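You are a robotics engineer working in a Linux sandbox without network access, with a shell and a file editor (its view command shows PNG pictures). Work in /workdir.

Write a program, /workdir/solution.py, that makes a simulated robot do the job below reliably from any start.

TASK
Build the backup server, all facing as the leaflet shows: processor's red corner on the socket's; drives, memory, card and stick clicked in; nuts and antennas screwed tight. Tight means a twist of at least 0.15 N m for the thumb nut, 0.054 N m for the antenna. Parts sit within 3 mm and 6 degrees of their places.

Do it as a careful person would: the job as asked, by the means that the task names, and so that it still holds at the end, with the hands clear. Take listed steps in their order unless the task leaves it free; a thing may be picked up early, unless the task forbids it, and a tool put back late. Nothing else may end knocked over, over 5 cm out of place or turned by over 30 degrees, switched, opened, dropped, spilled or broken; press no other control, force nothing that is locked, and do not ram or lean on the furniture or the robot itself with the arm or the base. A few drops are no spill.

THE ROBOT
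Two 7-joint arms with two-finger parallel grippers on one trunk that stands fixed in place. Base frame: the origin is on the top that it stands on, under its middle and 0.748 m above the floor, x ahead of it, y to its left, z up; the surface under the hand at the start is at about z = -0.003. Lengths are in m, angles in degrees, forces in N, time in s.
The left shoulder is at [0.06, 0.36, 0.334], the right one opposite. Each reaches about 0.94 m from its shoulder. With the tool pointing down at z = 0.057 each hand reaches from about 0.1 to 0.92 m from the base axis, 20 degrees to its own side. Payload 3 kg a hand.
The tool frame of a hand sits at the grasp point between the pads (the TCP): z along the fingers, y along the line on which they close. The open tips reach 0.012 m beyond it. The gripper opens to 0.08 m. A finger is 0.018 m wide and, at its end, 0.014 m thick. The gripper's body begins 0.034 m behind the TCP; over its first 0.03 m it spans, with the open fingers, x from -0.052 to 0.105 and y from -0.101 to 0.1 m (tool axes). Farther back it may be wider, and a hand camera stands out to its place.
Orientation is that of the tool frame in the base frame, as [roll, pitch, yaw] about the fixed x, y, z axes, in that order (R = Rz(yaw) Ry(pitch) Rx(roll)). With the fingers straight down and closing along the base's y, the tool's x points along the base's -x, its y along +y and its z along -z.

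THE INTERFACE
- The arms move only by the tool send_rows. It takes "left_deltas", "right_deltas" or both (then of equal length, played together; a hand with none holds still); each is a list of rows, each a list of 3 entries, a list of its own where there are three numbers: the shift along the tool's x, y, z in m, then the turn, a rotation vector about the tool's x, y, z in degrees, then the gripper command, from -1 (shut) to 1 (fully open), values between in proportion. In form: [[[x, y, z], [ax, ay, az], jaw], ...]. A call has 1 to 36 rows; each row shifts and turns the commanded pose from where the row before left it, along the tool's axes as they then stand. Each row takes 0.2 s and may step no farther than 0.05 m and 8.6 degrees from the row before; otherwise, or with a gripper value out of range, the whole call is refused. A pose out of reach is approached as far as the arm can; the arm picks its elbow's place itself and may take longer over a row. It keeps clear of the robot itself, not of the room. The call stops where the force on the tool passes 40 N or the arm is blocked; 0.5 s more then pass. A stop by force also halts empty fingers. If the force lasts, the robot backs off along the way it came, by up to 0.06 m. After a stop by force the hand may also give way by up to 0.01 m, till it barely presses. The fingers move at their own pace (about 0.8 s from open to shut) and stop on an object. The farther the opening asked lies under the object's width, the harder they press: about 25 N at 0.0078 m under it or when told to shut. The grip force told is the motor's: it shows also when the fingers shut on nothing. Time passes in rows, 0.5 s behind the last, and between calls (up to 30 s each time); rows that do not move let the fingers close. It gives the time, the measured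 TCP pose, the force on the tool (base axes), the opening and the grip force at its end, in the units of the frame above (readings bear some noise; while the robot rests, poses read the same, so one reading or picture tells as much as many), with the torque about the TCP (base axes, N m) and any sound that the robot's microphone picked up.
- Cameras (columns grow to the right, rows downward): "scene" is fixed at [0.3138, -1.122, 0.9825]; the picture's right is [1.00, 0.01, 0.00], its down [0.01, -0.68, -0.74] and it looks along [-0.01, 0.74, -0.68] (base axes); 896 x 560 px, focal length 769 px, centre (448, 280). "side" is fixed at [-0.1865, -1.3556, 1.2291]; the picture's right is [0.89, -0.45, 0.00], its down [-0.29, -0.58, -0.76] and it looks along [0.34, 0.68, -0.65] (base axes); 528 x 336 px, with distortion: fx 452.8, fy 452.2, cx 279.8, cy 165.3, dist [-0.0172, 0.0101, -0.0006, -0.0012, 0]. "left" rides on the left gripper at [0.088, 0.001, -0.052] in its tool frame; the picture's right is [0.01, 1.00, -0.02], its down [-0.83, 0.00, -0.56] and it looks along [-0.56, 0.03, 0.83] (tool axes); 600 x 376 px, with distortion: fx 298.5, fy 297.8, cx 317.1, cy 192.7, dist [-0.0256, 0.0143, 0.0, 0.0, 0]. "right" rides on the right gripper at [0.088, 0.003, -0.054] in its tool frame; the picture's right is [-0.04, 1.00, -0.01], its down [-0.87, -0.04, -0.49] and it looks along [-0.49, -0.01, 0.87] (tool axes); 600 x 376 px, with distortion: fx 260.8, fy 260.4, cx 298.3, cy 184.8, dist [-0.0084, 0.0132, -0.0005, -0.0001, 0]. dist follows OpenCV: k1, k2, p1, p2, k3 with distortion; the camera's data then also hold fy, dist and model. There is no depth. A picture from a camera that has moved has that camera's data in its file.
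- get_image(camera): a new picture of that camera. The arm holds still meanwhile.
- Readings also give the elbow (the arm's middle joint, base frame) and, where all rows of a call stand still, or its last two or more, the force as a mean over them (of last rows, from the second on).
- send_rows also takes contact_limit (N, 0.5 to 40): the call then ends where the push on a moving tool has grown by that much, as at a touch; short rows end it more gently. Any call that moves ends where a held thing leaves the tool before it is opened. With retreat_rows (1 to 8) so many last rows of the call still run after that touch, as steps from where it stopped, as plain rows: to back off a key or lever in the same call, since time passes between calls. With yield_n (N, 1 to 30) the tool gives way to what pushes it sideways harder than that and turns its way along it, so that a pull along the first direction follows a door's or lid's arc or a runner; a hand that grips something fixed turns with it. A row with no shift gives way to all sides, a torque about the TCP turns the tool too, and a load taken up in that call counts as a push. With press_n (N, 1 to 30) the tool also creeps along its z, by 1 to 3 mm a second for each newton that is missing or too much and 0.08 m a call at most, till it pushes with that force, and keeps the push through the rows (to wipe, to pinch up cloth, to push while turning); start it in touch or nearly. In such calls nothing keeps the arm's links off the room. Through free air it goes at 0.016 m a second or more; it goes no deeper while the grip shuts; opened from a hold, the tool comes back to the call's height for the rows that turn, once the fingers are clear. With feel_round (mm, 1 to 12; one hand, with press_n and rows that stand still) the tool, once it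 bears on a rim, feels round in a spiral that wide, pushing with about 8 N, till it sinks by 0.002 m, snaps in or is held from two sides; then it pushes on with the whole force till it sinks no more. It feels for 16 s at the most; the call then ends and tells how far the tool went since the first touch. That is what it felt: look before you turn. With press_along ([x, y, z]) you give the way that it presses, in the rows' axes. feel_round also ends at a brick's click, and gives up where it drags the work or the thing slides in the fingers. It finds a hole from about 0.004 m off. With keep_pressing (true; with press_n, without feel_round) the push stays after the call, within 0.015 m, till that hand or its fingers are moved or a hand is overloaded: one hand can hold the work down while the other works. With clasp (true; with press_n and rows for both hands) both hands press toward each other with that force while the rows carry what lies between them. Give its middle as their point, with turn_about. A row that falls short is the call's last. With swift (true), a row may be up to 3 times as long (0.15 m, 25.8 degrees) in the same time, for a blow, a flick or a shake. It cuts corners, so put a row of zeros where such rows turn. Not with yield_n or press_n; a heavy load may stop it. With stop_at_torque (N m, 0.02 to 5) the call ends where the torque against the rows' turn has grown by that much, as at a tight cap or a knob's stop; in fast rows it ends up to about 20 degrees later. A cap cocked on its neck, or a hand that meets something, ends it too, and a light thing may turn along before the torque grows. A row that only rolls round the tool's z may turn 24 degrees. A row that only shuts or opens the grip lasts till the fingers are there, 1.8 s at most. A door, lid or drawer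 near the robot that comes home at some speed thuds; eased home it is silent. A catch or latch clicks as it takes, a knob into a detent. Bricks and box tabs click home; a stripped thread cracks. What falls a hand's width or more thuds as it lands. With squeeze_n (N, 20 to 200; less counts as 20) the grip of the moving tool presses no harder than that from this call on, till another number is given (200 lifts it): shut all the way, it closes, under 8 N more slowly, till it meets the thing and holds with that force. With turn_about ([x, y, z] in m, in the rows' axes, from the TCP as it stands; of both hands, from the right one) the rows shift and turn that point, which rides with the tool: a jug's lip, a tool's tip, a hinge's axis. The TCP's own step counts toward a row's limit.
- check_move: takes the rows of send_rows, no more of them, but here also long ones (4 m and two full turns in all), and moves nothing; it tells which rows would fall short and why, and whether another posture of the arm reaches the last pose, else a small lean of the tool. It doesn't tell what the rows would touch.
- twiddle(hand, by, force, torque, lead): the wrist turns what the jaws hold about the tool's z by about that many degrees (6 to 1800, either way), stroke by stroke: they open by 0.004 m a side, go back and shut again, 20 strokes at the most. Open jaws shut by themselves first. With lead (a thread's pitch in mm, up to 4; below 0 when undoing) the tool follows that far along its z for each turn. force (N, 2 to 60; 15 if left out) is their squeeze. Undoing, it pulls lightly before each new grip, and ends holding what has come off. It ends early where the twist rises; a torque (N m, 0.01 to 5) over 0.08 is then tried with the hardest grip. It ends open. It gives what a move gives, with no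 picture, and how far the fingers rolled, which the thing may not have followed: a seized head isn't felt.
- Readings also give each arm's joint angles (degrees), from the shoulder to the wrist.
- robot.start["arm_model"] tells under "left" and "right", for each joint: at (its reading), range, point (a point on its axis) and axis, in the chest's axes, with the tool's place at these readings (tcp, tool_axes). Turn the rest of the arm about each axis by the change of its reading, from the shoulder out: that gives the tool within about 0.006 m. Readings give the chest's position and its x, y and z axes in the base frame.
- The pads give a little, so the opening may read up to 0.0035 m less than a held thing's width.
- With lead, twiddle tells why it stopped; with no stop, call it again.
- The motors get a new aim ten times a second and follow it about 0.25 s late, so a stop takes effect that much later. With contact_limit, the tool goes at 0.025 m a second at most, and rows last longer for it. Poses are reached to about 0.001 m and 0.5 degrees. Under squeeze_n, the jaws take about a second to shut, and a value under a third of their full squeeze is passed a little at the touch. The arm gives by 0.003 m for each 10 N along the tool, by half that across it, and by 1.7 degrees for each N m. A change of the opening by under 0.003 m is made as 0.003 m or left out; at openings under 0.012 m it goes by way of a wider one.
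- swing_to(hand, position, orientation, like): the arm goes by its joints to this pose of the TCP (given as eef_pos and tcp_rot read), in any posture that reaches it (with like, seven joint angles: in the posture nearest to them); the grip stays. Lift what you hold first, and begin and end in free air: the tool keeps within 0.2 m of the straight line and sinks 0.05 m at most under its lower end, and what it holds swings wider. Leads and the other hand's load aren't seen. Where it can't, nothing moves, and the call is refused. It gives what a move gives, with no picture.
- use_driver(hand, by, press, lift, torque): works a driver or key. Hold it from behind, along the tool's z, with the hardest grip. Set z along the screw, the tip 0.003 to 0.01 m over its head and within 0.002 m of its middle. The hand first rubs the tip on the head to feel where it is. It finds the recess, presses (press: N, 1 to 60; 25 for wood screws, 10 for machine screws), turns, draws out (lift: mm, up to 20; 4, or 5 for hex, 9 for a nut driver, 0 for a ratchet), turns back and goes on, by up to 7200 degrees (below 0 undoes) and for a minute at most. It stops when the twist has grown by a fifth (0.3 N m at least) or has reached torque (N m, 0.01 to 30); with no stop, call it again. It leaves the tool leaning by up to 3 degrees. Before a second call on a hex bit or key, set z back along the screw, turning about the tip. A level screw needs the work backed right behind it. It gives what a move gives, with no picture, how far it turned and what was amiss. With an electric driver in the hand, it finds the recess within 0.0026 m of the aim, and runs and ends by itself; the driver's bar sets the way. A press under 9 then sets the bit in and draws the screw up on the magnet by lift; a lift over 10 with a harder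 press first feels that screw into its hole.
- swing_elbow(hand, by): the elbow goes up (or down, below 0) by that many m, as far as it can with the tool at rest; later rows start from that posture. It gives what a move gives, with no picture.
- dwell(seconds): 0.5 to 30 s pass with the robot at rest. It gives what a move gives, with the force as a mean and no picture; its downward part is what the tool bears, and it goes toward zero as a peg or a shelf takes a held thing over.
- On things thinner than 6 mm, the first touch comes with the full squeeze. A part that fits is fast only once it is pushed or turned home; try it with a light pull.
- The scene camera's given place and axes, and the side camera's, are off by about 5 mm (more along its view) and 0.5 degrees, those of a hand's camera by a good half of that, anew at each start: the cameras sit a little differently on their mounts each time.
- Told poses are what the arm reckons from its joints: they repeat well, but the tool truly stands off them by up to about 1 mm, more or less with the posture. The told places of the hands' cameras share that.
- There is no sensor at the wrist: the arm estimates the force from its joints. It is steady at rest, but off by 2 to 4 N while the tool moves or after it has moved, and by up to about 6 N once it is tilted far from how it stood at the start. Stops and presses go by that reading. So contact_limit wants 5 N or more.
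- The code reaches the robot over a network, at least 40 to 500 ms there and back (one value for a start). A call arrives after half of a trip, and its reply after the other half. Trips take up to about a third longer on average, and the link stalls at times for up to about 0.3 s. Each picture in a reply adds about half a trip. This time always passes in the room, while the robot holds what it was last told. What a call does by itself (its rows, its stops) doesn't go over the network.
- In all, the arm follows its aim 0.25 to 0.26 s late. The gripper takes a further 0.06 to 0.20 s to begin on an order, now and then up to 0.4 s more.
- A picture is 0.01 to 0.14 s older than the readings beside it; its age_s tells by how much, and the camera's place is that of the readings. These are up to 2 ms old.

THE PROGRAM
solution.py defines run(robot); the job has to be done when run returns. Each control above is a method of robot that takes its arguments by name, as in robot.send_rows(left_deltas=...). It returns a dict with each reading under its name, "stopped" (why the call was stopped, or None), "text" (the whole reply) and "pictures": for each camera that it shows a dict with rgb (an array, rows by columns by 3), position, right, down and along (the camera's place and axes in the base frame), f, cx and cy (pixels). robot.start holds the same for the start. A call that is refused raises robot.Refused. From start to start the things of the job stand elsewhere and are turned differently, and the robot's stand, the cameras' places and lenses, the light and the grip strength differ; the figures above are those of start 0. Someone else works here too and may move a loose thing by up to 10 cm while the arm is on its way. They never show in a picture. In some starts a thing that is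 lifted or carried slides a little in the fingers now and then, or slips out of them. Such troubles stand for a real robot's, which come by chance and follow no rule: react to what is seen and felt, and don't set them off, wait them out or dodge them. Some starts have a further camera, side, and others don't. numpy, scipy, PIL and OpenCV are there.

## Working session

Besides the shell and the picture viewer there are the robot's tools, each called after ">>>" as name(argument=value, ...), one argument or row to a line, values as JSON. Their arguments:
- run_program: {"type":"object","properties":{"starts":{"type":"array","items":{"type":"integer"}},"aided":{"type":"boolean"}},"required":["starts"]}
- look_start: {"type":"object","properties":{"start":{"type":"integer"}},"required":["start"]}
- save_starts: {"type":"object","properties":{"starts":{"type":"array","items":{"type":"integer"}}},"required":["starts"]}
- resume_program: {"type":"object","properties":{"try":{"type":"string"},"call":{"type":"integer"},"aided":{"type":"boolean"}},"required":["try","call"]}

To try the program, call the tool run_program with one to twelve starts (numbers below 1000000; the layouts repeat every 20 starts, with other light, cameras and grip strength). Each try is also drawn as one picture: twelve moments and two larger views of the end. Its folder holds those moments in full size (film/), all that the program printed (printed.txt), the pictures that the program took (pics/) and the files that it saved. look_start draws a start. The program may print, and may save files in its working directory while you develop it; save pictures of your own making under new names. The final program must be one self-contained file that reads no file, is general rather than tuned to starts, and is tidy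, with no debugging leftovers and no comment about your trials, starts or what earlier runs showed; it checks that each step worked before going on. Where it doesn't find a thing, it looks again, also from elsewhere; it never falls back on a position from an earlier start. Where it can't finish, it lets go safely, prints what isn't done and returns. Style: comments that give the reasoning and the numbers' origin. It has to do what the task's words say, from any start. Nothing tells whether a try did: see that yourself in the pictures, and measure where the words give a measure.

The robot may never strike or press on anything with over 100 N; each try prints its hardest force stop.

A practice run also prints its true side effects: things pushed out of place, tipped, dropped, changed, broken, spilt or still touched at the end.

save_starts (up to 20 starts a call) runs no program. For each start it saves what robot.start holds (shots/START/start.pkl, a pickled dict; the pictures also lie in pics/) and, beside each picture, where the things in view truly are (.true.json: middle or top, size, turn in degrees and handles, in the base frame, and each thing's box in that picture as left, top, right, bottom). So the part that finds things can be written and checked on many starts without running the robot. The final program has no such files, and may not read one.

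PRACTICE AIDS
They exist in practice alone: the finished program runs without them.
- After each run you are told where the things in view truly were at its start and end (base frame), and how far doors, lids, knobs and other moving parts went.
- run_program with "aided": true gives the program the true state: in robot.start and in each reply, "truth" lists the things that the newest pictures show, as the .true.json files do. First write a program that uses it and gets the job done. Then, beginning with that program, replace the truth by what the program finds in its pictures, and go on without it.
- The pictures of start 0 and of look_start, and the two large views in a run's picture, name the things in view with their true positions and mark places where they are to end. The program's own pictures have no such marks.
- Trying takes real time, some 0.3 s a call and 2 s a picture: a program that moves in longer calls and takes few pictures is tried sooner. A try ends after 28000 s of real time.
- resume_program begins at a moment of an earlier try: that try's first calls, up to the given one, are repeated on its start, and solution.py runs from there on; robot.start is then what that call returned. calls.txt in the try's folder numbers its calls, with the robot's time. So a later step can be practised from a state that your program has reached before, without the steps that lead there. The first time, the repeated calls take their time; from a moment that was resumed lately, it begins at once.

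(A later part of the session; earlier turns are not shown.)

```bash
cd /workdir && cat src/60_job.py | head -420
```

```text
# ---------------------------------------------------------------------------------------------
# The job
# ---------------------------------------------------------------------------------------------

CLEAR_HEIGHT = 155          # over the tallest thing (an antenna on the server), wherever it may stand
GENTLE_STEP = 10            # a row's length near things: 50 mm/s, at which a late stop stays under 100 N
SLIDE = 13                  # a part may hang that much lower than it was taken, and still be held
ATTEMPTS = 18


class Job:
    def __init__(self, robot):
        self.arms = [Arm(robot, 'left'), Arm(robot, 'right')]
        self.scene = Scene([arm.shoulder for arm in self.arms])
        self.working = None         # the one arm that is over the table
        self.grip = None            # while a part is in the hand

    # Getting about -----------------------------------------------------------------------------

    def park(self, arm):
        """Take the hand aside, and turn the narrow side of the shoulder to the work."""
        if apart(arm.aim, arm.aside).max() > 5:
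            arm.follow(arm.route(arm.aim, arm.aside, arm.aside[2, 3]))
        arm.swing(arm.aside, arm.posture(arm.aside, -45 * arm.side))

    def use(self, arm):
        """The hands do not keep clear of each other by themselves, so one works at a time."""
        if arm is not self.working:
            if self.working is not None:
                self.park(self.working)
            arm.swing(arm.aside)
            self.working = arm

    def arms_in_turn(self):
        return sorted(self.arms, key=lambda arm: arm is not self.working)

    def moving(self, arm, pose, grip):
        """The hand at that pose, with what it carries."""
        if grip is None:
            return arm.hand(pose, arm.opening)
        return arm.hand(pose, grip.width) + [grip.part.body.at(pose @ inverse(grip.hold))]

    def clear_height(self, arm, pose, grip):
        """The height of the tool at which it and its load pass over everything but the leaflet."""
        return CLEAR_HEIGHT + pose[2, 3] - min(body.bottom for body in self.moving(arm, pose, grip))

    def way(self, arm, start, end, grip=None):
        """The lowest way that keeps 12 mm from everything, or else the one that keeps farthest."""
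        def room(pose):
            return self.scene.room(self.moving(arm, pose, grip), grip and grip.part)

        def ways():
            if length((end - start)[:2, 3]) < 120:
                yield [], arm.route(start, end), []
                lowest = max(start[2, 3], end[2, 3])
            else:
                lowest = max(self.clear_height(arm, pose, grip) for pose in (start, end))
            for height, straight in itertools.product(lowest + np.array([0, 40, 90, 150, 220]), (0, 50)):
                a, b = (shift(z=np.clip(height - pose[2, 3], 0, straight)) @ pose for pose in (start, end))
                yield [a] * bool(straight), arm.route(a, b, height), [end] * bool(straight)

        tried, enough = [], min(12, room(start) - 0.5, room(end) - 0.5)
        for up, across, down in ways():
            tried.append((up + across + down, min(map(room, across))))
            if tried[-1][1] > enough:
                break
        if best(tried)[1] < min(enough, 5): log('  TIGHT WAY', round(best(tried)[1], 1), round(enough, 1)) #dev
        return best(tried)[0]

    def go(self, arm, pose, step=ROW_SHIFT):
        self.use(arm)
        arm.move(self.way(arm, arm.aim, pose, self.grip), step)

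    def untwist(self, onwards=None):
        """Swing into the plain posture, and on to over a further pose, high enough for the 50 mm that a swing may sink.

        Led by rows towards its shoulder or away from it, an arm twists, and from there it does not get far.
        Right beside the shoulder there is no room to swing, so from there the hand goes outwards, too.
        """
        arm, twisted = self.working, abs(self.working.joints[2]) > 50 or abs(self.working.joints[4]) > 70
        for farther, more in itertools.product((0, 60, 110), (50, 120, 190)) if twisted or onwards is not None else ():
            height = self.clear_height(arm, arm.aim, self.grip) + more
            here, there = (arm.raised(pose, height, farther) for pose in (arm.aim, arm.aim if onwards is None else onwards))
            if all(self.scene.room(self.moving(arm, pose, self.grip), self.grip and self.grip.part) > 40
                   for pose in arm.route(here, there)[::-2]):
                before = np.round(arm.joints) #dev
                arm.follow(self.way(arm, arm.aim, here, self.grip), 3 * GENTLE_STEP)
                got = arm.pose[2, 3] - here[2, 3] #dev
                if twisted and not arm.swing(here) and arm.pose[2, 3] > CLEAR_HEIGHT:
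                    arm.swing(arm.pose)                         # it is caught at the trunk on its way up
                if onwards is not None:
                    arm.swing(there)
                log('  untwist', farther, more, round(got), before, np.round(arm.joints), quiet=abs(arm.joints[2]) < 50 and not farther) #dev
                return
        if twisted or onwards is not None: log('  NO UNTWIST', twisted, arm.pose[:3, 3].round()) #dev

    def look_from(self, arm, poses):
        """A list with the picture from the first of the poses that is free and in reach, if any is."""
        self.use(arm)
        free = (pose for pose in poses if abs(arm.twist(pose)) < 155
                and self.scene.room(self.moving(arm, pose, self.grip), self.grip and self.grip.part) > 18)
        for pose in itertools.islice(free, 10):
            way = self.way(arm, arm.aim, pose, self.grip)
            if arm.reaches(way):
                arm.follow(way)
                return [self.look(arm)]
        log('  no viewpoint') #dev
        return []

    # Looking -----------------------------------------------------------------------------------

    def look(self, arm):
        view = arm.look()
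        if self.grip is not None:
            self.grip.part.body = self.grip.part.body.at(arm.pose @ inverse(self.grip.hold))
            view.load = [self.grip.part.body]
        return view

    def sweep(self, arm, xs, ys):
        """Pictures from over a grid of places; higher ahead, where the leaflet stands 260 mm tall."""
        places = [(x, y) for row, y in enumerate(ys) for x in xs[::-1 if row % 2 else 1]]
        return [view for x, y in places for view in self.look_from(
            arm, (arm.viewpoint(np.array([x, y, max(340, 200 + 0.45 * x)]), 0, 0, (380 - x) / 20 - more)
                  for more in (0, 15, 30)))]

    def sweep_table(self):
        return [view for arm in self.arms_in_turn()
                for view in self.sweep(arm, (230, 370, 490), arm.side * np.array([440, 270, 100]))]

    def views_round(self, arm, middle, nearer=0):
        """Pictures of a place from above and from all round it."""
        bearing, views = np.degrees(np.arctan2(*(middle - arm.shoulder)[1::-1])), []
        for twist, slant, distance in ((0, 0, 280), (75, 20, 260), (-10, 38, 240), (-90, 20, 260), (-175, 40, 240)):
            views += self.look_from(arm, (arm.viewpoint(middle, distance - nearer + more, bearing + arm.side * twist,
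                                                        slant + (30 - slant) * more / 100) for more in (0, 40, 80)))
        return views

    def survey(self):
        """Find the server, measure the cameras' mounts on it, and find the parts."""
        scene = self.scene
        views = self.sweep_table()
        scene.server = find_server(views)
        leaflet = find_leaflet(views, scene.server.pose[2, 3])
        scene.fixed.append(leaflet.at(shift(x=-5) @ leaflet.pose))      # it is known no better than that
        near = [view for arm in self.arms_in_turn() for view in self.views_round(arm, scene.server.middle)]
        around = near + [view for view in views if view.sees(scene.server.corners).mean() > 0.9]
        # A picture that is first laid on the wrong edges comes right once the others have shown the mounts' errors.
        for ways in (leeway(4, 8, 0.3, 1.5), leeway(4, 4, 0.2, 1), leeway(2, 2, 0.1, 0.4)):
            scene.server = calibrate(scene.server, around, ways)
        scene.table = scene.server.pose[2, 3]
        balance(scene.server, around)
        log('server', six(scene.server.pose), scene.server.scale, len(around), 'leaflet', six(leaflet.pose)); dump_cal(self) #dev
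        scene.ground, scene.first_server = find_ground(views, scene.server), scene.server
        scene.find_parts(views)
        for view in views + near:
            scene.first_backdrops.append(scene.backdrop(view))
            del view.rgb                                        # the backdrop keeps enough of it

    def likeliest(self, part, views, area):
        """A lost part as (body, merit). Where the pictures leave a doubt, look at the likeliest places from nearer."""
        scene, kind, asked = self.scene, part.kind, []
        of_server = sorted(views, key=lambda view: view.sees(scene.server.corners).mean())[-4:]
        if views and of_server[-1].sees(scene.server.corners).mean() > 0.5 and not self.track_server(of_server):
            self.find_server_again(self.working)
        dump_case(self, part, views, area) #dev
        found = scene.search_anew(part, views, area)
        hints = [(body.middle, merit) for body, merit in found]
        if part.was_lost:
            hints.append((np.r_[part.last_seen[:2], scene.table + HOLDER_TOP], 0.45))
        for place, merit in sorted(hints, key=lambda hint: -hint[1]):
            if best(found)[1] < min(SURE, merit + 0.25) and len(asked) < 3 and all(length(place - other) > 50 for other in asked):
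                log('  closer', round(merit, 2), place.round()) #dev
                asked.append(place)
                near = self.views_round(self.arms[int(place[1] < 0)], place, 50)
                shown = near + sorted(views, key=lambda view: length(view.eye - place))[:6 - len(near)]
                dump_case(self, part, shown, area_round(place, kind.shape.radius + 50)) #dev
                found = [pair for pair in found if length(pair[0].middle - place) > 30]
                found += scene.search_anew(part, shown, area_round(place, kind.shape.radius + 50))
                views = views + near
        body, merit = best(found)
        log('  found', kind.name, round(merit, 2), body and (np.array(body.note), six(body.pose), true_error(part, body))) #dev
        return body and faced(kind, body, views, scene.bodies(), True), merit

    def look_again(self, part):
        """Look for a part round the place where it was last, and then over the whole table."""
        found = []
        if part.was_lost:
            x, y = np.clip(part.last_seen[0], 260, 440), part.last_seen[1]
            views = self.sweep(self.arms[int(y < 0)], (x - 70, x + 70), (y - 90, y, y + 90))
            found.append(self.likeliest(part, views, area_round(part.last_seen, 220)))
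        if best(found)[1] < LIKELY:
            found.append(self.likeliest(part, self.sweep_table(), WORK_AREA))
        if best(found)[1] < 0.6 * LIKELY:                       # near pictures will check on a weak find
            raise Trouble('it is nowhere to be seen')
        part.body = best(found)[0]
        self.scene.note_seat(part)
        if part.seat is not None: log('  SEAT') #dev

    def close_views(self, grip, leaving=False):
        """Two near pictures of a part: one from about where the grip comes, one at a wide angle to it."""
        arm, tool, views = grip.arm, grip.tool, []
        arm.opening = WIDEST
        aims = [tool, arm.eased(tool_pose(tool[:3, 3], heading_of(tool)), 0.8)]
        aims = aims[:1] if apart(*aims)[1] < 4 else aims
        for angles in [(80, -80, 55, -55, 115, -115), (0, 20, -20, 180)][::-1 if leaving else 1]:
            poses = [(0.5 * back + 0.4 * abs(abs(angle) - angles[0]), aim @ turn(z=angle) @ shift(z=-back))
                     for aim in aims for angle in angles for back in (65, 100, 135, 175)]
            poses.sort(key=lambda pair: pair[0] + arm.effort(pair[1]))
            views += self.look_from(arm, (pose for _, pose in poses))
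        return self.broadside_views(grip, views) + views

    def broadside_views(self, grip, views):
        """A further picture of a plate's face, if those given do not tell its front from its back."""
        arm, kind, body, others = grip.arm, grip.part.kind, grip.part.body, self.scene.bodies(grip.part)
        if kind not in (CARD, DRIVE) or lean_of(body.pose) > 20 or self.scene.other_hand or abs(
                front_shown(kind, body, views, others) - front_shown(kind, body.spun(180), views, others)) > 0.2:
            return []
        log('  broadside', quiet=True) #dev
        poses = [arm.viewpoint(body.world(kind.front[0]).mean(0), distance, yaw_of(body.pose) + side + aside, slant)
                 for distance in (190, 260) for side in (90, -90) for aside in (0, 30, -30) for slant in (35, 45)]
        return self.look_from(arm, sorted(poses, key=arm.effort))

    def track_server(self, views):
        """Follow the server's small shifts. False if the last picture does not show it where it was."""
        scene, held = self.scene, self.grip and self.grip.part
        if not views:
            return False
        before, fits = scene.server.at(shift(z=scene.table - scene.server.pose[2, 3]) @ scene.server.pose), []
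        for doubt in (0.3, 1.5):
            scene.put_server(before)
            scene.put_server(fit(before, views, leeway(doubt, 0.1, 0, 0.4 * doubt), scene.bodies(before, held), 150)[0])
            leap = length(scene.server.corners - before.corners).max() > 2      # less likely than a false fit
            fits.append((scene.server, scene.support(views[-1], held) - 0.08 * leap))
        server, score = best(fits)
        log('  server', len(views), six(inverse(before.pose) @ server.pose), [round(f[1], 2) for f in fits], quiet=score > .42 and apart(before.pose, server.pose).max() < 1.5) #dev
        scene.put_server(server if score > 0.35 else before)
        return score > 0.35

    def find_server_again(self, arm):
        scene = self.scene
        x, y = np.clip(scene.server.middle[0], 280, 400), scene.server.middle[1]
        views = self.sweep(arm, (x - 70, x + 70), (y - 110, y + 110, y))
        server = scene.server.at(find_server(views).pose)
        server.pose[2, 3] = scene.table
        fits = []
        for start in (scene.server, server):
            scene.put_server(start)
            fits.append(fit(start, views, leeway(4, 0.1, 0, 2), scene.bodies(start, self.grip and self.grip.part), 200))
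        scene.put_server(best(fits)[0])
        log('  SERVER AGAIN', six(scene.server.pose), [round(f[1], 2) for f in fits]) #dev

    def measure_near(self, part, views):
        """The part as near pictures show it, or None if they do not show it where it was."""
        scene, kind, before = self.scene, part.kind, part.body
        others, area = scene.bodies(part), area_round(before.middle, before.shape.radius + 20)
        (body, score), enough = scene.measure(faced(kind, before, views, others), views, others, 1.2, True), 0.4
        for attitudes in (UPRIGHT, kind.fallen):
            for start, _ in scene.search(kind, views, area, others, attitudes):
                if length(start.middle - before.middle) < 15:
                    other, enough = scene.measure(start, views, others, 1.2, True), 0.27    # its colour is there
                    body, score = other if other[1] > score + 0.02 else (body, score)
            if score > 0.45 and lean_of(before.pose) < 45:
                break
        self.note = round(score, 2), enough, round(lean_of(body.pose)) #dev
        if score * max(scene.credit(kind, body, views, others), 1) < enough:
            return None
        if lean_of(body.pose) < 8:                              # it leans in its slot, and the fingers will right it
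            body = scene.settled(body)
        alike = likenesses(kind, body) + likenesses(kind, body, kind in (CARD, DRIVE, CELL, FAN, PROCESSOR))
        as_planned = min(alike, key=lambda one: apart(one.pose, before.pose)[1])
        return faced(kind, as_planned, views, others, part.was_lost, part.trust)

    def has_left(self, part, views):
        """Whether the pictures show enough of a part's place to tell that it is not there."""
        hiding = self.scene.bodies(part)
        if sum(edges.share.sum() for edges in edges_of(part.body, views, hiding, 1)) < 40:
            return False
        return fit(part.body, views, leeway(2, 5, 1, 3), hiding, 100)[1] < 0.25

    def locate(self, part, views):
        """Measure a part in near pictures. False if it or a neighbour is not where it was."""
        scene, before = self.scene, part.body
        body = self.measure_near(part, views)
        part.body = body or before
        log('  located', len(views), six(inverse(before.pose) @ part.body.pose), *self.note, true_error(part), faced.note if part.kind.front else '', quiet=self.note[0] > .42 and true_error.size < 1.4 and len(views) > 1 and not self.note[2]) #dev
        gone = [other for other in scene.parts if other is not part and other.body and other.seat is None
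                and other.body.gap(before) < 120 and self.has_left(other, views)] + [part] * (body is None)
        for other in gone:
            log('  MOVED', other.kind.name, true_error(other)) #dev
            (other.refute if other is part else other.lose)()
        for other in gone:
            if other.body is None:
                self.look_again(other)
        return not gone and (apart(before.pose, part.body.pose) < (12, 16)).all()

    # Taking a part -----------------------------------------------------------------------------

    def in_reach(self, grip, *onwards):
        """Whether the arm can take the part where it is, and carry it to a further pose of the part."""
        arm = grip.arm
        self.use(arm)
        poses = arm.route(arm.aim, grip.tool, self.clear_height(arm, grip.tool, None))
        for pose in onwards:
            poses += arm.route(grip.tool, pose @ grip.hold, self.clear_height(arm, grip.tool, grip))
        return arm.reaches(poses)

    def takers(self, giving_arm, part, seats):
        arms = [arm for arm in self.arms if arm is not giving_arm]
        grips = sorted(grips_from_top(arms, part, seats, self.scene.server), key=lambda grip: grip.cost)
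        cheapest = {}                                           # of the seats that one hold can go to
        for grip in grips:
            if grip.cost < 170 and grip.hold.tobytes() not in cheapest and fits_at_seat(grip, self.scene):
                cheapest[grip.hold.tobytes()] = grip
        return list(cheapest.values())

    def grip_to_seat(self, arms, part, seats):
        """The easiest grip that takes the part straight to one of the seats, if there is any."""
        scene, beyond = self.scene, set()
        grips = (grip for grip in with_room(grips_from_top(arms, part, seats, scene.server), scene)
                 if (grip.arm, grip.hold.tobytes()) not in beyond and fits_at_seat(grip, scene))
        for grip in itertools.islice(grips, 60):
            log('  option', grip.note, grip.arm.name, 'w', round(grip.width), 'lean', round(180 - lean_of(grip.tool)), 'along', round(grip.hold[0, 3]), quiet=grip.note[0] < 70) #dev
            if not self.in_reach(grip):
                beyond.add((grip.arm, grip.hold.tobytes()))
            elif self.in_reach(grip, scene.server.pose @ grip.seat):
                return grip
        return None

    def grip_to_hand(self, arms, part, seats):
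        """The easiest grip that takes the part to the other hand, if there is any."""
        takers = {arm: self.takers(arm, part, seats) for arm in arms}
        for grip in itertools.islice(with_room(grips_from_above(arms, part), self.scene), 120):
            if any(self.in_reach(grip, pose) for _, pose in meetings(grip, takers[grip.arm])[:2]):
                log('  pick', grip.note, grip.arm.name, 'w', round(grip.width), 'lean', round(180 - lean_of(grip.tool)), six(grip.hold)) #dev
                return grip
        return None

    def grip_to_table(self, arms, part):
        """Any grip at all: the part can be set down in the open, and taken anew there."""
        grips = (grip for source in (grips_from_above, rough_grips)
                 for grip in itertools.islice(with_room(source(arms, part), self.scene), 30))
        grip = next(filter(self.in_reach, grips), None) #dev
        log('  to table', grip and (grip.note, round(grip.width), round(grip.overlap), six(grip.hold))); return grip #dev
        return next(filter(self.in_reach, grips), None)

    def drag(self, part):
        """Draw a part that lies against something away from it, under the shut fingers."""
        if part.seat is not None or any(stands_in(part.body, holder) for holder in self.scene.holders):
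            return
        for arm, tool, way in itertools.islice(drags(self.arms, part, self.scene), 15):
            self.use(arm)
            if arm.reaches(arm.route(arm.aim, tool, self.clear_height(arm, tool, None)) + [shift(*way) @ tool]):
                log('  DRAG', way.round(), round(180 - lean_of(tool)), part.body.middle.round()) #dev
                part.dragged.append(part.body.middle + DRAG * unit(way))
                arm.set_jaws(0)
                self.go(arm, shift(z=HOVER) @ tool, GENTLE_STEP)
                arm.feel_to(shift(z=-3) @ tool, 1.6, 8)
                part.lose()
                arm.lean_on(shift(z=-2) @ arm.pose)             # some 7 N, and less than a card is thick
                arm.follow([shift(*way) @ arm.aim], 4, free=False)
                raise Trouble('it had to be drawn into the open')

    def make_room(self, part):
        """The tall drives may keep the hands off a part. Stand one in a bay, to be clicked in when its turn comes."""
        drives = [other for other in self.scene.parts if other.kind is DRIVE]
        if part.kind is DRIVE or part.body.gap(self.scene.server) < 10 or not any(
                drive.body and drive.seat is None and length(drive.body.middle - part.body.middle) < 200 for drive in drives):
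            return False
        log('  MAKE ROOM') #dev
        self.fill(DRIVE, self.scene.free_places(DRIVE)[-1], loosely=True)
        return True

    def choose(self, part, seats):
        while True:
            if part.body is None:
                self.look_again(part)
            self.untwist()
            if len(part.missed) > 2 * len(part.dragged) + 1:
                self.drag(part)
            arms = self.arms_in_turn()
            grip = self.grip_to_seat(arms, part, seats) if lean_of(part.body.pose) < 50 else None
            if grip is None and part.seat is None:
                if lean_of(part.body.pose) < 8 and self.make_room(part):
                    continue
                grip = self.grip_to_hand(arms, part, seats)
                if grip is None and self.make_room(part):
                    continue
                grip = grip or self.grip_to_table(arms, part)
            if grip is None:
                part.passed_over += 1
                self.drag(part)
                raise Trouble('no hand gets at it')
            part.tried.append((grip.arm, grip.hold))
            return grip

    def approach(self, grip):
        grip.arm.set_jaws(grip.opening)
        self.go(grip.arm, grip.hover, GENTLE_STEP)

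    def close_on(self, grip):
        """From the hover, go over the part and shut the fingers."""
        arm, part = grip.arm, grip.part
        part.missed.append(grip.tips)                           # till it is known to have worked
        arm.feel_to(grip.tool, 4, 15)
        short, back = (arm.pose - grip.tool)[:3, 3], unit((grip.hover - grip.tool)[:3, 3])
        if length(np.cross(short, back)) > 2.5 or short @ back > max(2.5, 0.4 * grip.overlap):
            raise Trouble('the fingers do not get round it')
        if short @ back > 1.5:                                  # one stands on a holder or a mat's edge
            arm.follow([shift(*0.7 * back) @ arm.pose], 2)
        hold = between_pads(inverse(part.body.pose) @ arm.pose, grip.hold)
        arm.set_jaws(0)
        log('  width', round(arm.width, 1), round(grip.width, 1), arm.reply[arm.name + '_grasp_force'], arm.force, quiet=abs(arm.width - grip.width + 1) < 1.5) #dev
        if not max(grip.width - 5, 0.9) < arm.width < grip.width + 2.5:         # the pads give by up to 3.5 mm
            if (part.seat is not None or part.was_lost) and arm.width < grip.width / 3 and not self.scene.other_hand:
                part.refute()
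            raise Trouble('the fingers did not close on it')
        part.missed.pop()
        part.trust = 0.15
        grip.hold, grip.width, self.grip, arm.heard = hold, arm.width, grip, None
```

```bash
cd /workdir && sed -n 420,848p src/60_job.py
```

```text
        grip.hold, grip.width, self.grip, arm.heard = hold, arm.width, grip, None

    def lift_out(self):
        """Draw the part out of its holder, twisting it to and fro: if it jammed, the light mat would come along."""
        arm, shape = self.grip.arm, self.grip.part.kind.shape
        twist = min(4.5, np.degrees(0.8 / shape.high[0]))       # its ends move by a little more than the slot's play
        steps = [(0, 0, 0.6 * row, 0, 0, twist * np.sin(row * np.pi / 3)) for row in range(1, 25)] + [(0, 0, 24, 0, 0, 0)]
        arm.move([nudged(arm.aim, np.array(step), self.grip.part.body.middle) for step in steps], 2.5)

    def take_in_seat(self, part, seats):
        grip = self.choose(part, [min(seats, key=lambda seat: apart(seat, part.seat)[1])])
        self.approach(grip)
        if not self.track_server([grip.arm.look()]):
            self.find_server_again(grip.arm)
        self.approach(grip)
        self.close_on(grip)

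    def take(self, part, seats):
        for _ in range(4):
            grip = self.choose(part, seats)
            if length(grip.arm.wrist(grip.tool)) < NEAREST + 20:
                self.untwist(grip.tool)
            views = self.close_views(grip)
            if not views or self.locate(part, views):
                break
        else:
            raise Trouble('its place stays in doubt')
        self.approach(grip)
        score = fit(part.body, [grip.arm.look()], leeway(0.7, 0.5, 1.5, 1), self.scene.bodies(part))[1]
        log('  pre', round(score, 2), true_error(part), quiet=score > .38 and true_error.size < 1.6) #dev
        if score < 0.3:                                         # someone may have moved it just now
            views = self.close_views(grip)
            if views and not self.locate(part, views):
                raise Trouble('it was moved')
            self.approach(grip)
        self.close_on(grip)
        part.seat = None
        self.lift_out()

    def hand_over(self, seats):
        """Hold the part out to the other hand, which looks at it and takes it by its top."""
        giver, scene = self.grip, self.scene
        part, other = giver.part, self.arms[giver.arm is self.arms[0]]
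        other.swing(other.aside)
        for taker, pose in meetings(giver, self.takers(giver.arm, part, seats))[:12]:
            if all(grip.arm.reaches(grip.arm.route(grip.arm.aim, pose @ grip.hold, MEETING_PLACE[2] + 20))
                   for grip in (giver, taker)):
                break
        else:
            self.park(other)
            self.put_down()
            raise Trouble('no hand gets it to its seat')
        log('  meeting', round(taker.width), six(taker.hold), six(pose)) #dev
        self.go(giver.arm, pose @ giver.hold, 2 * GENTLE_STEP)
        part.body = part.body.at(giver.arm.pose @ inverse(giver.hold))
        self.grip, self.working, scene.other_hand = None, taker.arm, giver.hand(part.body.pose, giver.width)
        try:
            views = self.close_views(taker)
            body, score = fit(part.body, views, leeway_about(giver.tool, part.body, (2, 1, 2, 1, 4, 1)),
                              scene.other_hand, 200)
            log('  offered', len(views), six(inverse(part.body.pose) @ body.pose), round(score, 2), true_error(part, body)) #dev
            if score < 0.25:
                raise Trouble('it is not seen in the fingers')
            part.body = faced(part.kind, body, views, scene.other_hand, True)       # its underside shows only now
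            if apart(part.body.pose, body.pose)[1] > 45:
                turned = inverse(part.body.pose) @ body.pose
                giver.hold, giver.lift = turned @ giver.hold, turned[:3, :3] @ giver.lift
                raise Trouble('it is the other way round')
            self.approach(taker)
            self.close_on(taker)
        finally:
            keeper, leaver = (taker, giver) if self.grip else (giver, taker)
            self.grip, self.working, scene.other_hand = keeper, keeper.arm, []
            leaver.arm.set_jaws(leaver.width + 8)
            leaver.arm.follow([leaver.arm.aim @ shift(z=-PARTING)], GENTLE_STEP)
            self.park(leaver.arm)

    # Putting it in -----------------------------------------------------------------------------

    def over_seat(self, height, beside=(0, 0)):
        """The tool's pose with the part that far over its home."""
        return self.scene.server.pose @ self.grip.seat @ shift(*beside, height) @ self.grip.hold

    def off_seat(self):
        """Where the held part is, seen from its home."""
        return inverse(self.scene.server.pose @ self.grip.seat) @ self.grip.arm.pose @ inverse(self.grip.hold)

    def follow_slide(self, view):
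        """See whether the held part has slid down or swivelled between the pads, and if so allow for it."""
        grip, body, tool = self.grip, self.grip.part.body, self.grip.arm.pose
        if grip.part.kind in (PROCESSOR, CELL) or grip.part.kind.clicks and grip.width < 12:
            return                                              # too little shows; that is left to touch
        view.load, pads = [], tool @ shift(z=TIP - min(grip.overlap, 18) / 2)
        still = fit(body, [view], leeway_about(pads, body, (0.4,) * 6), [self.scene.server])[1]
        slid, score = best(fit(lower, [view], leeway_about(pads, lower, (1, 0.4, 2, 0.3, 5, 0.3)), [self.scene.server], 150)
                           for lower in (body.at(shift(z=-down) @ body.pose) for down in (1, 5, 9, 13)))
        log('  held', round(still, 2), round(score, 2), six(inverse(body.pose) @ slid.pose), true_error(grip.part), quiet=score < still + .12 and true_error.size < 2) #dev
        if score > max(still + 0.15, 0.5):
            grip.part.body, grip.hold = slid, between_pads(inverse(slid.pose) @ tool, grip.hold)
            if not fits_at_seat(grip, self.scene, 0):
                self.put_down()
                raise Trouble('it has slid too far')
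        view.load = [grip.part.body]

    def bring(self, rim):
        """Carry the part over its seat, and see that both are still as they were before going lower."""
        arm, views = self.grip.arm, []
        for height, step in ((CLEAR_HEIGHT - self.grip.seat[2, 3], 3 * GENTLE_STEP), (rim + SLIDE + 4, GENTLE_STEP)):
            self.go(arm, self.over_seat(height), step)
            views.append(self.look(arm))
            self.follow_slide(views[-1])
            if not self.track_server(views):
                before = self.scene.server.pose
                self.find_server_again(arm)
                if apart(before, self.scene.server.pose).max() > 3:
                    raise Trouble('the server is not where it was')
                self.go(arm, self.over_seat(height), step)

    def probe(self, rim, beside):
        """Set the part down lightly, that far beside its seat, and give the height at which it stays."""
        arm, kind = self.grip.arm, self.grip.part.kind
        over = max(self.off_seat()[2, 3], rim + 4)
        arm.move([shift(z=over - self.off_seat()[2, 3]) @ arm.pose, self.over_seat(over, beside)], 4)
        arm.feel_to(self.over_seat(rim - min(kind.mouth + 1, 4.5), beside), 1.6, 14)
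        return self.off_seat()[2, 3]

    def sinks_in(self, height, rim):
        """Whether some 15 N get a plate on from that height: its catch yields by 0.5 to 2 mm, the rim by less."""
        arm, upon = self.grip.arm, self.grip.arm.aim
        for depth in (4, 5):
            arm.press(upon, depth)
        reached = self.off_seat()[2, 3]
        arm.press(upon, 0)
        log('  sunk', round(height - rim, 1), round(height - reached, 1), quiet=height - reached > .9) #dev
        return reached < np.clip(height - 0.45, rim - 2, rim - 1.2)

    def enter(self, tries):
        """Get the part into the mouth of its seat. False if it has not gone in at so many tries.

        The play is some 0.3 mm a side, and camera and arm are good to 0.5 mm. So the part is set down
        lightly, and where it bears on the rim it is lifted and set down a little beside, in the order
        of a sunflower's seeds. Nothing is dragged over the rim.
        """
        grip, kind = self.grip, self.grip.part.kind
        rim = expected = kind.depth * self.scene.server.scale - 0.2
        self.bring(rim)
        centre, beside, seed, probes = np.zeros(2), np.zeros(2), 0, [(rim, 0, 0)]
        notes = [] #dev
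        for count in range(1, tries + 1):
            height = self.probe(rim, beside)
            notes.append(np.r_[self.off_seat()[:2, 3], height - expected].round(1)) #dev
            inside = height < rim - kind.entry
            if kind in (MEMORY, CARD) and height < rim - 0.5:   # their mouths are too shallow to go by the height alone
                inside = self.sinks_in(height, rim)
                rim, probes = (rim, probes) if inside else (height, [(height, 0, 0)])
            if inside or grip.arm.heard == 'snap':
                log('  entered', len(notes), *notes[:-1][:3], notes[-1], quiet=len(notes) < 4) #dev
                grip.hold = shift(*self.off_seat()[:2, 3], rim - expected) @ grip.hold
                grip.part.seat, grip.part.turned = grip.seat, 0
                return True
            probes.append((height, *beside))
            seed = 0 if height > rim + 1.5 else seed + 1
            rim = max(probes[-3:])[0]       # the part may have slid down in the fingers, and it creeps up at each touch
            lowest, *place = min(probes[1:][-3:])
            if kind.entry < rim - lowest < kind.mouth + 1.5:    # as the rim has turned out, that one was in
                centre, seed, probes = np.array(place), 0, probes[-1:]
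            beside = centre + 0.45 * np.sqrt(seed) * np.array([np.cos(2.4 * count), np.sin(2.4 * count)])
        log('  not entered', *notes[:4], true_error(grip.part, grip.part.body.at(grip.arm.pose @ inverse(grip.hold)))) #dev
        return False

    def lower(self, loosely):
        """Lower the part in its seat till it bears.

        It stays over a catch that is not to take yet, or if the hand leans: the touch would bend it aside.
        """
        arm, clicks = self.grip.arm, self.grip.part.kind.clicks
        end = 4 if clicks and loosely else 10 if clicks and lean_of(arm.aim) < 160 else -1.5
        for height, step in ((10, 4), (end, 1.6)):
            if self.off_seat()[2, 3] > height + 2:
                arm.feel_to(shift(z=height - self.off_seat()[2, 3]) @ arm.aim, step, 12)

    def push_home(self):
        """Push no harder than it takes: catches want 5 to 25 N. True if it feels and sounds like home."""
        arm, kind, upon, aside = self.grip.arm, self.grip.part.kind, self.grip.arm.aim, np.zeros(2)
        hardest, stalled, snapped, at_limit = 32 if kind.clicks else 20 if kind is CELL else 0, 0, 0, False
        notes = [] #dev
        for _ in range(40):
            height, force, lag = self.off_seat()[2, 3], arm.force, (arm.pose - arm.aim)[2, 3]
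            snapped = snapped + 1 if arm.heard == 'snap' else 0         # up to 1.5 mm before the part is down
            shaky = snapped > 0 and arm.joints[3] > 155     # with its elbow nearly shut, the arm chatters on a latched part
            home = shaky or snapped > 2 or height < 0.8 and (snapped > 0 or not kind.clicks)
            stalled = stalled + 1 if length(force) > max(hardest, 12) else 0
            notes.append((round(height, 1), round(force[2]))) #dev
            bears = lag > 1.2 and force[2] > 4
            if shaky or bears and (home or not hardest) or stalled > 3 or at_limit or height < -5:  # or the fingers slide
                break
            aside = np.clip(aside + 0.1 * (force[:2] - force[:2].clip(-2, 2)), -0.7, 0.7)   # as the seat guides it
            at_limit = arm.press(shift(*aside) @ upon, lag + (not stalled))                 # a mm more is 3 to 6 N
        log('  pushed', len(notes), *notes[:-1][-2:], notes[-1], force[:2], six(self.off_seat()), arm.heard, 'lean', round(180 - lean_of(upon)), quiet=len(notes) < 20 and abs(height) < 1.2) #dev
        arm.press(shift(*aside) @ upon, 0.3)
        return home and abs(height) < 1.5 and kind is not PROCESSOR     # its socket is too shallow to go by feel

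    def widest_stroke(self):
        """The pose from which the wrist has room for the widest stroke round the screwed part, and its angle."""
        arm, grip = self.grip.arm, self.grip
        now = arm.twist(arm.aim)
        for first, angle in [*((first, 180) for first in (90, 130, 50)),
                             *((first, 90) for first in (45, 90, 0, 135, -45)), (now + 20, 40)]:
            twists = np.r_[np.linspace(now, first, 12), np.linspace(first, first - angle, 12)]
            poses = [arm.aim @ turn(z=now - twist) for twist in twists]
            if all(self.scene.room(arm.hand(pose, grip.width + 9), grip.part) > 2 for pose in poses) and arm.reaches(poses):
                break
        log('  stroke', round(first), angle, round(now), quiet=angle == 180) #dev
        return poses[11], angle

    def wind_back(self, start, opening):
        """Each stroke starts from the same place, or the light server would be walked over the table."""
        arm = self.grip.arm
        arm.set_jaws(opening)
        arm.roll(arm.twist(arm.aim) - arm.twist(start))
        arm.move([shift(z=(arm.aim - start)[2, 3] - min(self.off_seat()[2, 3] + 1, 0)) @ start])

    def run_down(self, start, angle):
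        """Screw the part on till it is 1 mm short of bearing. The height at which it rests tells the thread's length."""
        arm, part = self.grip.arm, self.grip.part
        if not part.turned:
            part.thread = np.clip((self.off_seat()[2, 3] - 1) / PITCH * 360, *part.kind.thread)
        while part.turned + angle / 2 < part.thread:
            self.wind_back(start, self.grip.width + 9 if part.turned else 0)    # held till its thread has caught
            arm.set_jaws(0)
            if arm.width < self.grip.width / 2:
                raise Trouble('it has left its thread')
            arm.roll(angle, PITCH)
            part.turned += angle
        show(self, 'run down') #dev

    def tighten(self, start, angle):
        """Turn on till the twist has twice reached two thirds more than asked for: the arm only estimates it.

        True if the part first ran on freely and got down, as it does on a thread that has been met squarely.
        """
        arm, asked = self.grip.arm, self.grip.part.kind.tight
        torque, reached, rolled = asked * 5 / 3, 0, 0
        while rolled < 3000 and torque > 1.1 * asked:
            self.wind_back(start, self.grip.width + 9)
            arm.bend_wrist()
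            stopped = arm.call('twiddle', hand=arm.name, by=min(angle, 120), force=60, lead=PITCH, torque=torque)
            show(self, 'twiddle') #dev
            if not stopped:
                reached, rolled = 0, rolled + min(angle, 120)
            elif 'torque asked for' in stopped:
                reached += 1
            elif 'slip' in stopped:                             # a weak grip does not get that far
                torque *= 0.9
            else:
                raise Trouble(stopped)
            if reached == 2:
                return rolled > 0 and self.off_seat()[2, 3] < 2
        raise Trouble('it did not come tight')

    def let_go(self):
        grip, arm, part = self.grip, self.grip.arm, self.grip.part
        part.body = part.body.at(arm.pose @ inverse(grip.hold))
        if part.seat is not None:
            part.seat = grip.seat @ shift(z=max(self.off_seat()[2, 3], 0))
            self.scene.put_server(self.scene.server)
        self.grip = None
        arm.set_jaws(grip.width + 6)
        arm.rise(length(grip.lift) + 25)

    def inspect(self, grip):
        """See from two sides how the part sits. True if it is inside the task's 3 mm and 6 degrees."""
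        part, scene, kind = grip.part, self.scene, grip.part.kind
        views = self.close_views(grip, leaving=True)
        if not self.track_server(views):
            self.find_server_again(grip.arm)
            views = self.close_views(grip)
        home, others = part.body.at(scene.server.pose @ grip.seat), scene.bodies(part)
        snapped = grip.arm.heard == 'snap'                      # which it does only if it faces the right way
        starts = [home, part.body, home.at(shift(z=kind.depth) @ home.pose)]
        starts = starts[:2] if snapped else [faced(kind, body, views, others, part.was_lost, part.trust) for body in starts]
        close, loose = (best(fit(body, views, ways, others) for body in starts)
                        for ways in (leeway(0.4, 0.4, 0.3, 0.5), leeway(1, 2, 2, 1)))
        seen, score = loose if loose[1] > close[1] + 0.08 else close      # a loose fit always finds a little more
        off, angle = seen.middle - home.middle, lean_of(seen.pose) if kind.tight else apart(seen.pose, home.pose)[1]
        log('  seated', off.round(1), round(angle, 1), round(score, 2), 'true', true_error(part, home), quiet=length(off) < 1.2 and angle < 2 and score > .4 and true_error.size < 1.5) #dev
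        is_home = length(off) < 2.5 and angle < (6 if kind.clicks else 4.5)     # a plate leans by its slot's play
        cocked = kind.clicks and not snapped and abs(seen.pose[2, 0]) * kind.shape.high[0] > 1.5    # an end rides on the rim
        half_in = (kind.clicks or kind.tight) and length(off[:2]) < 3 and off[2] < kind.depth - kind.entry and angle < 20
        if score * max(scene.credit(kind, seen, views, others), 1) < max(0.48 - 0.06 * part.doubted - snapped, 0.25):
            part.doubted += 1                       # if it is found there again, it is just hard to see
            part.lose()
        elif (is_home or half_in) and not cocked:
            part.seat = grip.seat @ shift(z=max(off[2], 0))
            scene.put_server(scene.server)
            return is_home
        else:
            part.body, part.seat = seen, None       # it is lifted and set in anew
        return False

    def put_down(self):
        """Set the held part down level in the open, turned so that the hand has room."""
        scene, grip, arm = self.scene, self.grip, self.grip.arm
        body = scene.settled(grip.part.body.at(tool_pose((0, 0, 500)) @ inverse(grip.hold)))
        for _ in range(3):
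            step = np.r_[scene.open_place(arm.shoulder, grip.part) - body.middle[:2], scene.table - body.bottom]
            body = body.at(shift(*step) @ body.pose)
            log('  open place', body.middle.round()) #dev
            tools = sorted((body.spun(angle).pose @ grip.hold for angle in range(0, 360, 30)), key=lambda tool: arm.effort(tool)
                           - 10 * min(scene.room(self.moving(arm, shift(z=MAT) @ tool, grip), grip.part), 10))
            for tool in tools[:5]:
                over = shift(z=HOLDER_TOP + 5) @ tool
                if arm.reaches(self.way(arm, arm.aim, over, grip) + [tool]):
                    self.go(arm, over, GENTLE_STEP)
                    arm.feel_to(shift(z=-2) @ tool, 1.6, 10)
                    return self.let_go()
            self.untwist()
        raise Trouble('there is no place to set it down')

    # The whole ---------------------------------------------------------------------------------

    def install(self, part, seats, loosely):
        if part.body is None:
            self.look_again(part)
        again = part.seat is not None
        if self.grip is None:
            (self.take_in_seat if again else self.take)(part, seats)
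        if not again:
            self.untwist()
            if self.grip.seat is None:
                self.hand_over(seats)
            if not any(map(self.enter, (10, 14, 22))):          # these cover 1.4 to 2.1 mm round the aim
                self.put_down()
                raise Trouble('it does not enter its seat')
        grip, kind = self.grip, part.kind
        self.lower(loosely)
        if kind.tight and lean_of(grip.arm.aim) < 178.5:        # it waits on its post for an upright hand
            self.let_go()
            return self.install(part, seats, loosely)
        if kind.tight:
            self.push_home()
            stroke = self.widest_stroke()
            self.run_down(*stroke)
            sure = loosely or self.tighten(*stroke)
        else:
            sure = loosely or self.push_home()
        self.let_go()
        if not sure and not (self.inspect(grip) and (again or grip.arm.heard == 'snap' or not kind.clicks)):
            raise Trouble('it is not home')
        if grip.arm.heard == 'pop':
            raise Trouble('its catch has let go again')
        if not loosely:
            part.seat, part.home = grip.seat, True
            self.scene.put_server(self.scene.server)

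    def recover(self):
        """After a trouble, get the hand into free air and find out what has become of its part."""
        arm, grip = self.working, self.grip
        if arm is None:
            return
        arm.follow([arm.pose])
        if grip is not None and grip.part.seat is None and arm.width < grip.width / 2:
            grip.part.body, self.grip = grip.part.body.at(arm.pose @ inverse(grip.hold)), None
            grip.part.lose()
        if self.grip is not None and grip.part.seat is not None:
            self.let_go()
            self.inspect(grip)
        elif arm.aim[2, 3] < CLEAR_HEIGHT:
            if self.grip is None:
                arm.set_jaws(max(arm.opening, arm.width + 6))
            arm.rise(40)

    def fill(self, kind, place, loosely=False):
        """Get a part of that kind home at the place. The one nearest to the robot goes first, while there is room."""
        scene, part, held = self.scene, None, 0
        seats = [scene.seat(kind, place, angle) for angle in range(0, 360, kind.period)]
        for attempt in range(ATTEMPTS):
            try:
                if attempt:
                    self.recover()
                    held = held + 1 if self.grip else 0
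                    if held == 2 or held and self.grip.part is not part:
                        self.put_down()
                free = [other for other in scene.parts if other.kind is kind and (other.seat is None or other.sits_at(place))]
                part = min(free, key=lambda other: (other.seat is None, other.passed_over, other is not part,
                                                    other.body.middle[0] if other.body else 0))
                log('==', kind.name, part.body and part.body.middle.round(), '%ds' % REC.t) #dev
                return self.install(part, seats, loosely)
            except Trouble as trouble:
                print(f'{kind.name}: {trouble}')
                log('  TROUBLE', str(trouble)[:80]) #dev
            except Exception: log(__import__('traceback').format_exc()[-700:]); break #dev
        raise Trouble(f'the {kind.name} is not home after {ATTEMPTS} attempts')

    def build(self):
        """Do the leaflet's steps in their order."""
        for arm in self.arms:
            arm.follow([shift(z=max(340 - arm.aim[2, 3], 0)) @ arm.aim])
        for arm in sorted(self.arms, key=lambda arm: -arm.side * arm.aim[1, 3]):
            self.park(arm)
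        self.survey()
        for kind in LEAFLET_ORDER:
            if kind is NUT:         # the fan overhangs the fins: one nut alone, once tight, would lever it up
                self.fill(kind, kind.places[-1], loosely=True)
            for place in kind.places:
                try: self.fill(kind, place); continue #dev
                except Trouble as trouble: log('GIVEN UP', trouble); self.leave_off(); continue #dev
                self.fill(kind, place)

    def leave_off(self):
        """Set down what is still in the hand, and take the hand away."""
        for step in (self.recover, lambda: self.grip and self.put_down(),
                     lambda: self.working and self.park(self.working)):
            try:
                step()
            except Trouble as trouble:
                print('While leaving off:', trouble)


def run(robot):
    robot = start_log(robot) #dev
    job = Job(robot)
    try:
        job.build()
    except Exception as trouble:        # whatever it is, the hands must not stay in the work
        print('Stopped:', repr(trouble))
    job.leave_off()
    left = [part.kind.name for part in job.scene.parts if not part.home]
    print('Not done: ' + ', '.join(left) if left else 'The server is built.')
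```

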